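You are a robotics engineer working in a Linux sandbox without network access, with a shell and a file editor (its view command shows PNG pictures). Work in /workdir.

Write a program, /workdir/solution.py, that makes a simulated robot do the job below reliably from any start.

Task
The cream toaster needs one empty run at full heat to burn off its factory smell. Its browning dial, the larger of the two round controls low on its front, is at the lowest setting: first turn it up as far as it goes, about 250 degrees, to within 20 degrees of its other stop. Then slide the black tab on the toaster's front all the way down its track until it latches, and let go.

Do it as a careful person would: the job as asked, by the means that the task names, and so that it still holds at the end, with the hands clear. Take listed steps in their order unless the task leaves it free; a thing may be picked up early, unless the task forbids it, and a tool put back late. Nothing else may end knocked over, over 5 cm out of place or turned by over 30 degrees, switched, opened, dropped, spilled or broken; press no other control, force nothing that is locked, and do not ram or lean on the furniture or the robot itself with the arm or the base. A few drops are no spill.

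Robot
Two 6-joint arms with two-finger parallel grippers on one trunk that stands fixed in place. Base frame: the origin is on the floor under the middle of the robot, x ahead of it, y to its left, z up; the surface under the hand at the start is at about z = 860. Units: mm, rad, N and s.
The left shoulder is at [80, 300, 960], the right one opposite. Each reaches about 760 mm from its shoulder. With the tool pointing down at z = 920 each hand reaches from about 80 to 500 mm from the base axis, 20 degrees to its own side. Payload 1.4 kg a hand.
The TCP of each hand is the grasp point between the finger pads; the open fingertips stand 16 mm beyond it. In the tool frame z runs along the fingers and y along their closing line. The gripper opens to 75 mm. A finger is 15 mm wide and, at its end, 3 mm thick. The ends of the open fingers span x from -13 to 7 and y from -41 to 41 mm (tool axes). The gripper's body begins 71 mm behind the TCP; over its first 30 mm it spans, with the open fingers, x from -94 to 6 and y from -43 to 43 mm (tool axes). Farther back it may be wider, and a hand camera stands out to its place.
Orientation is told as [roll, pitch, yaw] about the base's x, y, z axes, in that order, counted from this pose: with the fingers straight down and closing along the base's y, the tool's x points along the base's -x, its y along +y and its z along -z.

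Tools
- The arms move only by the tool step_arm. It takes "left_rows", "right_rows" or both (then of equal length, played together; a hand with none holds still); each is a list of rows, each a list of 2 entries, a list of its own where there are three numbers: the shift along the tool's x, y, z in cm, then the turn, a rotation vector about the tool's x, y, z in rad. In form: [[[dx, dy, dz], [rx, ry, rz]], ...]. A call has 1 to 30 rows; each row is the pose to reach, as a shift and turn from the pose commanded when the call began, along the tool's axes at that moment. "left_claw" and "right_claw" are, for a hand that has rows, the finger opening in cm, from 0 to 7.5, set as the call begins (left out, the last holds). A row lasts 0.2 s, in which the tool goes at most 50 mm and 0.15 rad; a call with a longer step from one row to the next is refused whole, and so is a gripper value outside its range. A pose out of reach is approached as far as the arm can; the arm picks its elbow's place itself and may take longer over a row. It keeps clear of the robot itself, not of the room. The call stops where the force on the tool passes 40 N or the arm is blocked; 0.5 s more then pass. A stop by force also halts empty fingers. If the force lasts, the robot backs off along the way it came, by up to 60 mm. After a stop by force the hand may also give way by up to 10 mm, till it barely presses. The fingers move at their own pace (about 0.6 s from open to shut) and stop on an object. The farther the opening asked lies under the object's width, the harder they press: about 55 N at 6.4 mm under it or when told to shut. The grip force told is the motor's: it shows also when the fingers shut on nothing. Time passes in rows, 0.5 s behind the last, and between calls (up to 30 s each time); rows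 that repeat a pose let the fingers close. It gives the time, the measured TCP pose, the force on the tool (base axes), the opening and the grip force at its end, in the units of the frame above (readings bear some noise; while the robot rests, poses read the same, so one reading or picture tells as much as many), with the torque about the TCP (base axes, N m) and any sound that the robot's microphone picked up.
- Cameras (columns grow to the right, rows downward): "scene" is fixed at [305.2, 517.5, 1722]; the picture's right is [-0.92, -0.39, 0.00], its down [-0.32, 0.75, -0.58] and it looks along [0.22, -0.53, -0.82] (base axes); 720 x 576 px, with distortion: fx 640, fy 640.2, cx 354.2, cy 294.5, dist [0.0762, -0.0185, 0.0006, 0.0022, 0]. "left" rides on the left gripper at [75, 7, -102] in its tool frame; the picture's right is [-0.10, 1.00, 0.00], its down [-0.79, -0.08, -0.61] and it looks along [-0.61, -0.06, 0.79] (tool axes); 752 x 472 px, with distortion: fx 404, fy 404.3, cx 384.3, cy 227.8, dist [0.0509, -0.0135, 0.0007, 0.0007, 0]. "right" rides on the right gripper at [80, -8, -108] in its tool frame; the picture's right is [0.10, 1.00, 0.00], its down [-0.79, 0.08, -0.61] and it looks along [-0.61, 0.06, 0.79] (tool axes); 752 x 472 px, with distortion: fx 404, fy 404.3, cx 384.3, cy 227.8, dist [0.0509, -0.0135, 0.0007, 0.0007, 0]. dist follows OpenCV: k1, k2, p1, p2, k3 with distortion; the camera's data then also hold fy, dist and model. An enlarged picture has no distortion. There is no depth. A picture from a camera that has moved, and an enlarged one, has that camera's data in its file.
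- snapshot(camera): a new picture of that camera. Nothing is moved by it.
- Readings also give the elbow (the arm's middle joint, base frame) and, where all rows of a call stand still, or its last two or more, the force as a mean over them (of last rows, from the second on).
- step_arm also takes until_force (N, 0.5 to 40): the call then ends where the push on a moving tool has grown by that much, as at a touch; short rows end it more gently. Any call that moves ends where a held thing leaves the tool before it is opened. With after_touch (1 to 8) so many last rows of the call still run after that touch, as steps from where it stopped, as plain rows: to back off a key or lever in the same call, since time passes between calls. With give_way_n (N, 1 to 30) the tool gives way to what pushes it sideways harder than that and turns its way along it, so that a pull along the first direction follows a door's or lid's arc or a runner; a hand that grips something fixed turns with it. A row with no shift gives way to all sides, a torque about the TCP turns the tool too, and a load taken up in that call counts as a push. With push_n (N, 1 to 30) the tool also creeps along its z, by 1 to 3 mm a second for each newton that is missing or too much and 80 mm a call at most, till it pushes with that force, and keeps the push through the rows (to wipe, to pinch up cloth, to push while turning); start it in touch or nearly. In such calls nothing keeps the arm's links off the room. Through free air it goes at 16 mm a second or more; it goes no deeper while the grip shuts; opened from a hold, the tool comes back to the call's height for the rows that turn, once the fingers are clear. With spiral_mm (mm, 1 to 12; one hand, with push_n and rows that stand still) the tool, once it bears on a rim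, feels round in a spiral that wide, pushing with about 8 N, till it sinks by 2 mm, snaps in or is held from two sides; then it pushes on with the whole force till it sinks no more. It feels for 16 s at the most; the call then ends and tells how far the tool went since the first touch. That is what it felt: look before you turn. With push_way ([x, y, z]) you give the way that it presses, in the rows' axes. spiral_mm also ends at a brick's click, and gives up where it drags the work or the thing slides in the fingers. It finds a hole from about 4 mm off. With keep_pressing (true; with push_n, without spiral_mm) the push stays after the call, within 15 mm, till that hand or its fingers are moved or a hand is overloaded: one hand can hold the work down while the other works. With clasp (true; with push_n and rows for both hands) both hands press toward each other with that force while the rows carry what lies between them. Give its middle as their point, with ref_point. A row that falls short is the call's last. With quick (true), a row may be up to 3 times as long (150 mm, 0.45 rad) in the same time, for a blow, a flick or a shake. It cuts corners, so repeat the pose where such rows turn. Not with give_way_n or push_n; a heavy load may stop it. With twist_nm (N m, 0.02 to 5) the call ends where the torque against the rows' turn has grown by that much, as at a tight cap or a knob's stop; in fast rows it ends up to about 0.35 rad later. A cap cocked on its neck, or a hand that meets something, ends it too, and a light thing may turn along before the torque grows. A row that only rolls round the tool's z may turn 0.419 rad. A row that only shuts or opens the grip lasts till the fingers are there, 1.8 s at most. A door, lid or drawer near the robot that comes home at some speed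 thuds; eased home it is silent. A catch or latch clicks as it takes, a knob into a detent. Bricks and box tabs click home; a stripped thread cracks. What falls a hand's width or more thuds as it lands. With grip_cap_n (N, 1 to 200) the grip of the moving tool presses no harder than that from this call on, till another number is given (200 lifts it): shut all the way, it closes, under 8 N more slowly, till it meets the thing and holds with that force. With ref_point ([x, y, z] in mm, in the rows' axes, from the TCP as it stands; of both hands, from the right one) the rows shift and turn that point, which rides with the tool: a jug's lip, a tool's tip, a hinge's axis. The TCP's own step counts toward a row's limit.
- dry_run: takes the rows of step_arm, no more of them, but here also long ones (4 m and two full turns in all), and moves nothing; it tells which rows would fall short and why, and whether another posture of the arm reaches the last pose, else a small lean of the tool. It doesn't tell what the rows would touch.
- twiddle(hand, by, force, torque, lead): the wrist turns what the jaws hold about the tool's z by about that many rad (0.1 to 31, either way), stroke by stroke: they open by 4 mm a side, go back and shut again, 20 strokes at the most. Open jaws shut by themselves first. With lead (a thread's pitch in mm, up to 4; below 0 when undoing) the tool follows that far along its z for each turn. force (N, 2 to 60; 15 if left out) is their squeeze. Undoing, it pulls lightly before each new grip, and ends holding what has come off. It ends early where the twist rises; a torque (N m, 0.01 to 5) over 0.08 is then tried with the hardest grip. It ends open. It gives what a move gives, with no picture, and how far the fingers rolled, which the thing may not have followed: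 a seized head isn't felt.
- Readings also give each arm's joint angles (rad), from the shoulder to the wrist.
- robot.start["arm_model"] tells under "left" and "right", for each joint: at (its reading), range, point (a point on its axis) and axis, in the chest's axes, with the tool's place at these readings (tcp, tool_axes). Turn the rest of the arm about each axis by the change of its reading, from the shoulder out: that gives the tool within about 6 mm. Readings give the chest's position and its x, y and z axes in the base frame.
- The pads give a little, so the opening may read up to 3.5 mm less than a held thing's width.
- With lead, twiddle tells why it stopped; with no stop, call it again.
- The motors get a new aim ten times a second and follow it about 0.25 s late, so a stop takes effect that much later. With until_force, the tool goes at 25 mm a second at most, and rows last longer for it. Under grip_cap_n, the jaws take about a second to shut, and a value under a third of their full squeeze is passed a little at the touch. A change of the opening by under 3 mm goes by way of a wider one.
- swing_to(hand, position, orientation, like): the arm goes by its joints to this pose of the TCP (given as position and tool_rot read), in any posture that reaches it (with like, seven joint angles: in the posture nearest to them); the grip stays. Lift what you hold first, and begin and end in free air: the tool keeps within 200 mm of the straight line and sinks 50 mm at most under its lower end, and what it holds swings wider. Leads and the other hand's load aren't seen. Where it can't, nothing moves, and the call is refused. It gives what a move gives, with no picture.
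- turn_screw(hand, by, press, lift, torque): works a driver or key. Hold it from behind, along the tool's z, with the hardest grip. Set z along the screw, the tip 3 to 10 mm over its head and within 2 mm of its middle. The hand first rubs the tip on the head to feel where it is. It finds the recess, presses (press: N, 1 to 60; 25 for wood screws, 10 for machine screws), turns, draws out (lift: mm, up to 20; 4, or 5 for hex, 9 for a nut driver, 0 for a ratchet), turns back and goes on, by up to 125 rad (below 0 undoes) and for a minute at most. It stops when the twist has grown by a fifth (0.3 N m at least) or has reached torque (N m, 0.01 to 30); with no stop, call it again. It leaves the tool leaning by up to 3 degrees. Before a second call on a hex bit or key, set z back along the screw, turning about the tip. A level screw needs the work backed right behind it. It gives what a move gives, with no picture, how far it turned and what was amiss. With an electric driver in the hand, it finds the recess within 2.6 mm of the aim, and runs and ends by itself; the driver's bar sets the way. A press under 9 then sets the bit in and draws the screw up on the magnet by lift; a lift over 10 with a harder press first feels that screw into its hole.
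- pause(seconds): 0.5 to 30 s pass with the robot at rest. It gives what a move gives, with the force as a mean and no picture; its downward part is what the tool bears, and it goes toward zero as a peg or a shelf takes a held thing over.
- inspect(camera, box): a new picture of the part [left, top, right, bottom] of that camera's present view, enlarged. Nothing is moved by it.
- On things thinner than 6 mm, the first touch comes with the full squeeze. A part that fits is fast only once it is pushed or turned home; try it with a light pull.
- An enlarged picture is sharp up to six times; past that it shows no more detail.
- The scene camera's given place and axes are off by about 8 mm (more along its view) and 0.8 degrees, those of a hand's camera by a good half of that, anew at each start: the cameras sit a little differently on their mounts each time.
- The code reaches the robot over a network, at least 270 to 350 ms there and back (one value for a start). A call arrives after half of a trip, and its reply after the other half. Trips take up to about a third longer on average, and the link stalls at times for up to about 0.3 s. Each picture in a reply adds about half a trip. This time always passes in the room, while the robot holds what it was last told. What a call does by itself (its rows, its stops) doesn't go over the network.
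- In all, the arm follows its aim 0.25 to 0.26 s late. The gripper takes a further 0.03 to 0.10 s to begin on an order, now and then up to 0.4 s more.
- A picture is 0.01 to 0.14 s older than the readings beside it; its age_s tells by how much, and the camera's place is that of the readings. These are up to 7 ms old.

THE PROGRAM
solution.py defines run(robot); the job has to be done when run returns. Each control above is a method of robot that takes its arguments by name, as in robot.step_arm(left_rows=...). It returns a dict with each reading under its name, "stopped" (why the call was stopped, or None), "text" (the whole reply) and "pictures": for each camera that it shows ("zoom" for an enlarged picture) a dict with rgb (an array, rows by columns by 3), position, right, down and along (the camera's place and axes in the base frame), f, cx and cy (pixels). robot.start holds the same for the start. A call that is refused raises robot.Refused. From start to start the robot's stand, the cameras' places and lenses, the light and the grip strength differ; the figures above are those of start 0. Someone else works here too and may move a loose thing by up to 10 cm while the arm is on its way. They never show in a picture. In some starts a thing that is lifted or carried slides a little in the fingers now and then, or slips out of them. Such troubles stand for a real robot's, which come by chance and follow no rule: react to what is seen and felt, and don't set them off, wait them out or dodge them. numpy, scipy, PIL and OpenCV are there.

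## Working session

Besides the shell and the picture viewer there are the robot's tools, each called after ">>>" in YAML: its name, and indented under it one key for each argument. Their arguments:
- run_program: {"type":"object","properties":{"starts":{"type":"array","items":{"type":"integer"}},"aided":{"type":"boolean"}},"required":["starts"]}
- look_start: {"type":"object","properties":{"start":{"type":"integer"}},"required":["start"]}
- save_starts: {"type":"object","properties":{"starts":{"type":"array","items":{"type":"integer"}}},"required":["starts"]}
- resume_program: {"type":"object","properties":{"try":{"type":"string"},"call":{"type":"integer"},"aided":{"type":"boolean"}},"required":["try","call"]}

Start 0 reads:
clock: 0.0
left_position: [397.5, 300.9, 886.1]
left_tool_rot: [0.009, -0.004, -0.005]
left_contact_force: [-0.1, -0.3, 0.4]
left_torque: [-0.02, -0.02, 0.01]
left_width: 75.1
left_grasp_force: 0.1
left_joint angles: [0.002, 0.464, 0.0, 1.625, 1.049, 1.58, -0.003]
left_elbow: [198.1, 300.1, 1196.1]
right_position: [397.9, -302.9, 884.8]
right_tool_rot: [-0.007, -0.005, 0.0]
right_contact_force: [0.3, -0.1, -0.3]
right_torque: [-0.02, -0.04, -0.01]
right_width: 75.1
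right_grasp_force: 0.1
right_joint angles: [-0.005, 0.466, 0.0, 1.628, 1.044, 1.578, -0.003]
right_elbow: [198.9, -301.0, 1195.9]
chest position: [0.2, 0.2, 959.9]
chest axes: [[1.0, 0.0, 0.0], [0.0, 1.0, 0.0], [0.0, 0.0, 1.0]]
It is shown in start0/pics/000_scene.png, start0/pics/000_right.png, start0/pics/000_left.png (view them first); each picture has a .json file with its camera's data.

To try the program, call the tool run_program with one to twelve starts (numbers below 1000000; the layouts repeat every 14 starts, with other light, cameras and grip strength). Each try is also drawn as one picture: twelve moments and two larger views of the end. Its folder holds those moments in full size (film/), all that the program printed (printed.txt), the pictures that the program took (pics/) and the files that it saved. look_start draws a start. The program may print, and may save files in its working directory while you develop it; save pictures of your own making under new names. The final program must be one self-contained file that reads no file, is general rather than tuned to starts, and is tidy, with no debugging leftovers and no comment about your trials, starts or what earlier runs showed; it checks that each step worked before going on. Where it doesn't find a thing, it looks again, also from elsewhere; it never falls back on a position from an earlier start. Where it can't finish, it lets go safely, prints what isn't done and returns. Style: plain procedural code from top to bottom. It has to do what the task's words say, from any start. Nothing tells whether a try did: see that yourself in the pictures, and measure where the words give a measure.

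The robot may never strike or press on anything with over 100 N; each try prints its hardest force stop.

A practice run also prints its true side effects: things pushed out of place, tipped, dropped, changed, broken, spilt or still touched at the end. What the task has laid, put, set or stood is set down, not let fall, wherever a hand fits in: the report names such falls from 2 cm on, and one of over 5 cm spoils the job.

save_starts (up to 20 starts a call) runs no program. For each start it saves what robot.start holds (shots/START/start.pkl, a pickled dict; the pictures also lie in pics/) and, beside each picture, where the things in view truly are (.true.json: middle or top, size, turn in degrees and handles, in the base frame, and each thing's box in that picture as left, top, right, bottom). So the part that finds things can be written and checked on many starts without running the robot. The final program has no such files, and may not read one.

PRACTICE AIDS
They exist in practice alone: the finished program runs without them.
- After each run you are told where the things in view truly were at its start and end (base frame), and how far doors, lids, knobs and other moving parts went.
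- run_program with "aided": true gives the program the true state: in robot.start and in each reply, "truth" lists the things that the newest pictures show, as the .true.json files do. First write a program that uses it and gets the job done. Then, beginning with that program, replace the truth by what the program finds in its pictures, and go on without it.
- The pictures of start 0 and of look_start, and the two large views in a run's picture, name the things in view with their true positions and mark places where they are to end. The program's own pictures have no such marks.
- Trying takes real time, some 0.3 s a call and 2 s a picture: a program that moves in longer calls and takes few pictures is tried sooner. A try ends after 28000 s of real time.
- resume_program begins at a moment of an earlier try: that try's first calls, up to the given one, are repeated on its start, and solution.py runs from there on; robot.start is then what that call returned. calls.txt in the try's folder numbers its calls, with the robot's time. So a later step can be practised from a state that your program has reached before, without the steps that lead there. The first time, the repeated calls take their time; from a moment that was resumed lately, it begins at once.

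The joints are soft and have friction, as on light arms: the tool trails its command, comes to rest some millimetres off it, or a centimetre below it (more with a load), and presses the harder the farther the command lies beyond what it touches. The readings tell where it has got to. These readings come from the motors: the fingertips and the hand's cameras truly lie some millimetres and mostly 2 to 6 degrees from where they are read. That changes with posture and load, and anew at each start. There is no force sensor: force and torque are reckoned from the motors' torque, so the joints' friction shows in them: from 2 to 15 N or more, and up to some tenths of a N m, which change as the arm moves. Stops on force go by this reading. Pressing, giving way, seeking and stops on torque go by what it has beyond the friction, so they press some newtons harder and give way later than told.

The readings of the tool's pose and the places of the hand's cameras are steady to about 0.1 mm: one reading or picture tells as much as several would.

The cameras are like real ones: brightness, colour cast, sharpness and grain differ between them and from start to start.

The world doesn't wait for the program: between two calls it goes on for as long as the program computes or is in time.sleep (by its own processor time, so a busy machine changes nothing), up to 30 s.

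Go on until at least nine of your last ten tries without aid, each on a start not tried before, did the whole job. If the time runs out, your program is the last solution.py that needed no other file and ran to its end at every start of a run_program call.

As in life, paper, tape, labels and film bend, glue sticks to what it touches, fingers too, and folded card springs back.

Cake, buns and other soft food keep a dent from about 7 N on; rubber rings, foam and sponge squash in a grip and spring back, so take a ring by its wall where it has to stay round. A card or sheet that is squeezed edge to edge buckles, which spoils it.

```bash
cd /workdir; ls -laR . | head -50; cat start0/pics/*.json; nproc; python3 -c "import cv2, scipy, numpy; print(cv2.__version__, scipy.__version__, numpy.__version__)"
```

```text
.:
total 16
drwxr-xr-x  4 agent agent 4096 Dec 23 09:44 .
drwxr-xr-x 22 root  root  4096 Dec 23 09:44 ..
drwxr-xr-x  2 agent agent 4096 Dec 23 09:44 pics
drwxr-xr-x  3 agent agent 4096 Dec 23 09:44 start0

./pics:
total 8
drwxr-xr-x 2 agent agent 4096 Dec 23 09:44 .
drwxr-xr-x 4 agent agent 4096 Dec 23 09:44 ..

./start0:
total 12
drwxr-xr-x 3 agent agent 4096 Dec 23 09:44 .
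drwxr-xr-x 4 agent agent 4096 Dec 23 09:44 ..
drwxr-xr-x 2 agent agent 4096 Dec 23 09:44 pics

./start0/pics:
total 1528
drwxr-xr-x 2 agent agent   4096 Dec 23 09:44 .
drwxr-xr-x 3 agent agent   4096 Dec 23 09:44 ..
-rw-r--r-- 1 agent agent    272 Jan  1  1970 000_left.json
-rw-r--r-- 1 agent agent 435004 Jan  1  1970 000_left.png
-rw-r--r-- 1 agent agent    275 Jan  1  1970 000_right.json
-rw-r--r-- 1 agent agent 424629 Jan  1  1970 000_right.png
-rw-r--r-- 1 agent agent    274 Jan  1  1970 000_scene.json
-rw-r--r-- 1 agent agent 677183 Jan  1  1970 000_scene.png
{"position": [323.2, 307.1, 987.9], "right": [0.1021, 0.9948, 0.0083], "down": [0.7853, -0.0857, 0.6131], "along": [0.6105, -0.0561, -0.79], "f": 404.0, "cx": 384.3, "cy": 227.8, "fy": 404.3, "dist": [0.0509, -0.0135, 0.0007, 0.0007, 0], "model": "radial", "age_s": 0.049}{"position": [317.4, -310.5, 992.5], "right": [-0.0973, 0.9952, -0.0078], "down": [0.7849, 0.0816, 0.6142], "along": [0.6119, 0.0537, -0.7891], "f": 404.0, "cx": 384.3, "cy": 227.8, "fy": 404.3, "dist": [0.0509, -0.0135, 0.0007, 0.0007, 0], "model": "radial", "age_s": 0.016}{"position": [305.2, 517.5, 1722.0], "right": [-0.9223, -0.3864, 0.0], "down": [-0.3153, 0.7526, -0.5781], "along": [0.2234, -0.5332, -0.816], "f": 640.0, "cx": 354.2, "cy": 294.5, "fy": 640.2, "dist": [0.0762, -0.0185, 0.0006, 0.0022, 0], "model": "radial", "age_s": 0.043}2
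4.12.0 1.16.1 2.3.5
```

View /workdir/start0/pics/000_scene.png

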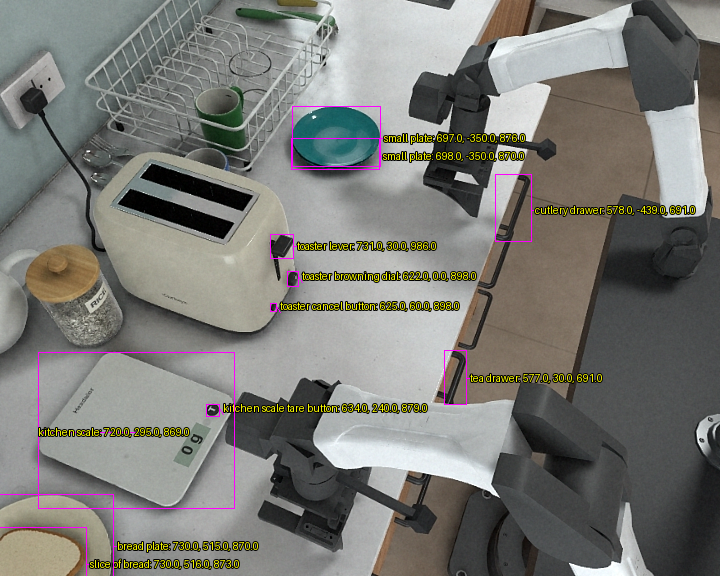

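View /workdir/start0/pics/000_right.png

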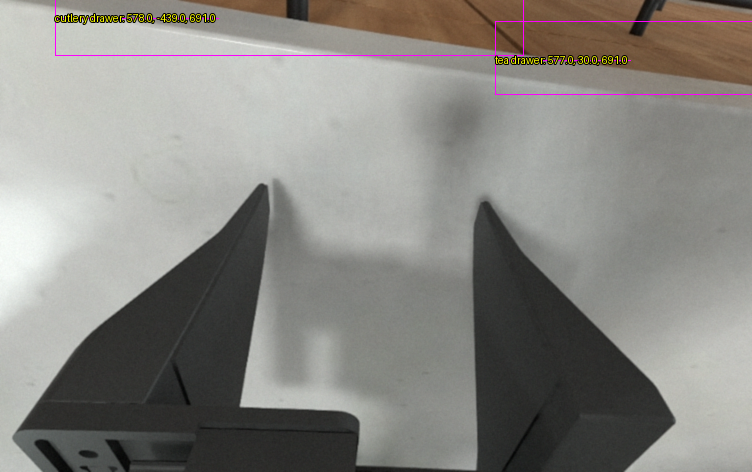

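View /workdir/start0/pics/000_left.png

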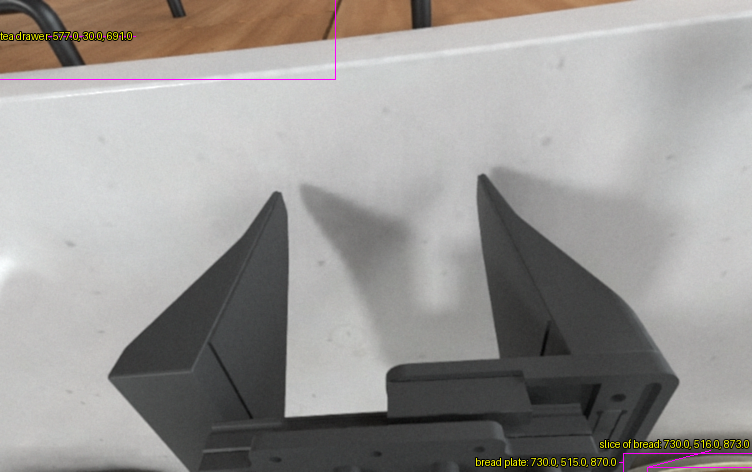

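>>> save_starts:
  starts: [0,1,2,3,4,5,6,7,8,9,10,11,12,13,14,15,16,17,18,19]

```text
shots/0: start.pkl, pics/000_scene.true.json, pics/000_right.true.json, pics/000_left.true.json
shots/1: start.pkl, pics/000_scene.true.json, pics/000_right.true.json, pics/000_left.true.json
shots/2: start.pkl, pics/000_scene.true.json, pics/000_right.true.json, pics/000_left.true.json
shots/3: start.pkl, pics/000_scene.true.json, pics/000_right.true.json, pics/000_left.true.json
shots/4: start.pkl, pics/000_scene.true.json, pics/000_right.true.json, pics/000_left.true.json
shots/5: start.pkl, pics/000_scene.true.json, pics/000_right.true.json, pics/000_left.true.json
shots/6: start.pkl, pics/000_scene.true.json, pics/000_right.true.json, pics/000_left.true.json
shots/7: start.pkl, pics/000_scene.true.json, pics/000_right.true.json, pics/000_left.true.json
shots/8: start.pkl, pics/000_scene.true.json, pics/000_right.true.json, pics/000_left.true.json
shots/9: start.pkl, pics/000_scene.true.json, pics/000_right.true.json, pics/000_left.true.json
shots/10: start.pkl, pics/000_scene.true.json, pics/000_right.true.json, pics/000_left.true.json
shots/11: start.pkl, pics/000_scene.true.json, pics/000_right.true.json, pics/000_left.true.json
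shots/12: start.pkl, pics/000_scene.true.json, pics/000_right.true.json, pics/000_left.true.json
shots/13: start.pkl, pics/000_scene.true.json, pics/000_right.true.json, pics/000_left.true.json
shots/14: start.pkl, pics/000_scene.true.json, pics/000_right.true.json, pics/000_left.true.json
shots/15: start.pkl, pics/000_scene.true.json, pics/000_right.true.json, pics/000_left.true.json
shots/16: start.pkl, pics/000_scene.true.json, pics/000_right.true.json, pics/000_left.true.json
shots/17: start.pkl, pics/000_scene.true.json, pics/000_right.true.json, pics/000_left.true.json
shots/18: start.pkl, pics/000_scene.true.json, pics/000_right.true.json, pics/000_left.true.json
shots/19: start.pkl, pics/000_scene.true.json, pics/000_right.true.json, pics/000_left.true.json
```

```bash
cd /workdir; ls shots/0 shots/0/pics; cat shots/0/pics/000_scene.true.json; python3 -c "
import pickle
d=pickle.load(open('shots/0/start.pkl','rb'))
for k,v in d.items():
    if k=='pictures':
        for c,p in v.items(): print(c,{a:(b if a!='rgb' else b.shape) for a,b in p.items()})
    else: print(k,':',v)
"
```

```text
shots/0:
pics
start.pkl

shots/0/pics:
000_left.json
000_left.png
000_left.true.json
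000_right.json
000_right.png
000_right.true.json
000_scene.json
000_scene.png
000_scene.true.json
{"time_s": 0.0, "things": [{"name": "toaster browning dial", "centre": [622.0, 0.0, 898.0], "handles": [[621.0, 0.0, 898.0]], "moves": "turns", "axis": [1.0, 0.0, 0.0], "pivot": [628.0, 0.0, 898.0], "now": 0.0, "shut_open": [0.0, 250.0], "box": [287, 271, 298, 286]}, {"name": "toaster lever", "centre": [731.0, 30.0, 986.0], "handles": [[612.0, 30.0, 1023.0]], "moves": "slides", "axis": [0.0, 0.0, -1.0], "now": -0.0, "shut_open": [0.0, 76.0], "box": [270, 234, 293, 258]}, {"name": "kitchen scale tare button", "centre": [634.0, 240.0, 879.0], "handles": [[634.0, 240.0, 881.0]], "moves": "slides", "axis": [0.0, 0.0, -1.0], "now": -0.0, "shut_open": [0.0, 2.0], "box": [206, 404, 219, 416]}, {"name": "cutlery drawer", "centre": [578.0, -439.0, 691.0], "handles": [[332.0, -439.0, 744.0]], "moves": "slides", "axis": [-1.0, 0.0, 0.0], "now": 0.0, "shut_open": [0.0, 420.0], "box": [495, 174, 531, 241]}, {"name": "small plate", "centre": [697.0, -350.0, 876.0], "size": [170.0, 167.0, 20.0], "yaw": -160.0, "tilt": 0, "foot_top_z": [866.0, 886.0], "box": [292, 106, 380, 166]}, {"name": "small plate", "centre": [698.0, -350.0, 870.0], "size": [170.0, 167.0, 20.0], "yaw": 180.0, "tilt": 0, "foot_top_z": [860.0, 880.0], "box": [291, 138, 379, 169]}, {"name": "kitchen scale", "centre": [720.0, 295.0, 869.0], "size": [170.0, 220.0, 18.0], "yaw": -90.0, "tilt": 0, "foot_top_z": [860.0, 878.0], "box": [38, 352, 234, 508]}, {"name": "toaster cancel button", "centre": [625.0, 60.0, 898.0], "handles": [[624.0, 60.0, 898.0]], "moves": "slides", "axis": [1.0, 0.0, 0.0], "now": -0.0, "shut_open": [0.0, 2.0], "box": [270, 303, 276, 311]}, {"name": "tea drawer", "centre": [577.0, 30.0, 691.0], "handles":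 [[332.0, 30.0, 744.0]], "moves": "slides", "axis": [-1.0, 0.0, 0.0], "now": 0.0, "shut_open": [0.0, 420.0], "box": [444, 350, 466, 404]}, {"name": "slice of bread", "centre": [730.0, 516.0, 873.0], "corners": [[688.0, 462.0, 870.0], [785.0, 476.0, 873.0], [763.0, 576.0, 877.0], [676.0, 558.0, 869.0]], "top_z": 879.0, "box": [-21, 527, 86, 597]}, {"name": "bread plate", "centre": [730.0, 515.0, 870.0], "size": [200.0, 197.0, 20.0], "yaw": 180.0, "tilt": 0, "foot_top_z": [860.0, 880.0], "box": [-21, 494, 113, 597]}]}stopped : None
text : clock: 0.0
left_position: [397.5, 300.9, 886.1]
left_tool_rot: [0.009, -0.004, -0.005]
left_contact_force: [-0.1, -0.3, 0.4]
left_torque: [-0.02, -0.02, 0.01]
left_width: 75.1
left_grasp_force: 0.1
left_joint angles: [0.002, 0.464, 0.0, 1.625, 1.049, 1.58, -0.003]
left_elbow: [198.1, 300.1, 1196.1]
right_position: [397.9, -302.9, 884.8]
right_tool_rot: [-0.007, -0.005, 0.0]
right_contact_force: [0.3, -0.1, -0.3]
right_torque: [-0.02, -0.04, -0.01]
right_width: 75.1
right_grasp_force: 0.1
right_joint angles: [-0.005, 0.466, 0.0, 1.628, 1.044, 1.578, -0.003]
right_elbow: [198.9, -301.0, 1195.9]
chest position: [0.2, 0.2, 959.9]
chest axes: [[1.0, 0.0, 0.0], [0.0, 1.0, 0.0], [0.0, 0.0, 1.0]]
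clock : 0.0
left_position : [397.5, 300.9, 886.1]
left_tool_rot : [0.009, -0.004, -0.005]
left_contact_force : [-0.1, -0.3, 0.4]
left_torque : [-0.02, -0.02, 0.01]
left_width : 75.1
left_grasp_force : 0.1
left_joint angles : [0.002, 0.464, 0.0, 1.625, 1.049, 1.58, -0.003]
left_elbow : [198.1, 300.1, 1196.1]
right_position : [397.9, -302.9, 884.8]
right_tool_rot : [-0.007, -0.005, 0.0]
right_contact_force : [0.3, -0.1, -0.3]
right_torque : [-0.02, -0.04, -0.01]
right_width : 75.1
right_grasp_force : 0.1
right_joint angles : [-0.005, 0.466, 0.0, 1.628, 1.044, 1.578, -0.003]
right_elbow : [198.9, -301.0, 1195.9]
chest position : [0.2, 0.2, 959.9]
chest axes : [[1.0, 0.0, 0.0], [0.0, 1.0, 0.0], [0.0, 0.0, 1.0]]
scene {'position': array([ 305.2,  517.5, 1722. ]), 'right': array([-0.9223, -0.3864,  0.    ]), 'down': array([-0.3153,  0.7526, -0.5781]), 'along': array([ 0.2234, -0.5332, -0.816 ]), 'f': 640.0, 'cx': 354.2, 'cy': 294.5, 'fy': 640.2, 'dist': array([ 0.0762, -0.0185,  0.0006,  0.0022,  0.    ]), 'model': 'radial', 'age_s': 0.043, 'rgb': (576, 720, 3)}
right {'position': array([ 317.4, -310.5,  992.5]), 'right': array([-0.0973,  0.9952, -0.0078]), 'down': array([0.7849, 0.0816, 0.6142]), 'along': array([ 0.6119,  0.0537, -0.7891]), 'f': 404.0, 'cx': 384.3, 'cy': 227.8, 'fy': 404.3, 'dist': array([ 0.0509, -0.0135,  0.0007,  0.0007,  0.    ]), 'model': 'radial', 'age_s': 0.016, 'rgb': (472, 752, 3)}
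left {'position': array([323.2, 307.1, 987.9]), 'right': array([0.1021, 0.9948, 0.0083]), 'down': array([ 0.7853, -0.0857,  0.6131]), 'along': array([ 0.6105, -0.0561, -0.79  ]), 'f': 404.0, 'cx': 384.3, 'cy': 227.8, 'fy': 404.3, 'dist': array([ 0.0509, -0.0135,  0.0007,  0.0007,  0.    ]), 'model': 'radial', 'age_s': 0.049, 'rgb': (472, 752, 3)}
arm_model : {'left': {'at': [0.0014, 0.46461, 0.0, 1.6249, 1.04912, 1.579, -0.00401], 'range': [[-2.58309, 3.01942], [-1.53589, 2.05949], [0.0, 0.0], [0.03491, 3.05433], [-1.53589, 1.53589], [0.03491, 3.10669], [-2.05949, 2.05949]], 'point': [[60.0, 300.0, -40.9], [80.0, 299.9, 0.0], [80.0, 299.9, 0.0], [198.3, 299.8, 236.0], [440.8, 299.4, 166.7], [480.5, 299.4, 92.8], [441.1, 299.7, 57.4]], 'axis': [[0.0, 0.0, -1.0], [0.0015, 1.0, 0.0], [0.0, 0.0, 0.0], [0.0015, 1.0, 0.0], [0.0015, 1.0, 0.0], [1.0, -0.0015, 0.003], [-0.003, -0.0081, 1.0]], 'slides': [False, False, False, False, False, False, False], 'tcp': [397.5, 301.0, -73.8], 'tool_axes': [[-1.0, 0.0054, -0.003], [0.0054, 1.0, 0.0081], [0.003, 0.0081, -1.0]]}, 'right': {'at': [-0.00489, 0.466, 0.0, 1.62804, 1.04301, 1.57813, -0.00401], 'range': [[-2.58309, 3.01942], [-1.53589, 2.05949], [0.0, 0.0], [0.03491, 3.05433], [-1.53589, 1.53589], [0.03491, 3.10669], [-2.05949, 2.05949]], 'point': [[60.0, -300.0, -40.9], [80.0, -300.1, 0.0], [80.0, -300.1, 0.0], [198.6, -300.6, 235.9], [440.8, -301.8, 165.4], [480.6, -302.0, 91.6], [441.3, -302.1, 56.1]], 'axis': [[0.0, 0.0, 1.0], [0.0048, 1.0, 0.0], [0.0, 0.0, 0.0], [0.0048, 1.0, 0.0], [0.0048, 1.0, 0.0], [-1.0, 0.0048, -0.0046], [0.0045, -0.0073, -1.0]], 'slides': [False, False, False, False, False, False, False], 'tcp': [397.9, -303.0, -75.1], 'tool_axes': [[-1.0, 0.0009, -0.0045], [0.0009, 1.0, -0.0073], [0.0045, -0.0073, -1.0]]}}
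```

```bash
cd /workdir; mkdir -p dev; cat > dev/mont.py <<'E'
import pickle,cv2,numpy as np,sys
for g,ids in enumerate([range(0,6),range(6,12),range(12,18)]):
    ims=[]
    for i in ids:
        d=pickle.load(open(f'shots/{i}/start.pkl','rb'))
        im=np.array(d['pictures']['scene']['rgb'])[:,:,::-1].copy()
        im=cv2.resize(im,(720,576))
        cv2.putText(im,str(i),(10,30),0,1,(0,0,255),2)
        ims.append(im)
    cv2.imwrite(f'dev/m{g}.png',np.vstack([np.hstack(ims[:3]),np.hstack(ims[3:])]))
E
python3 dev/mont.py
```

```text
(no output)
```

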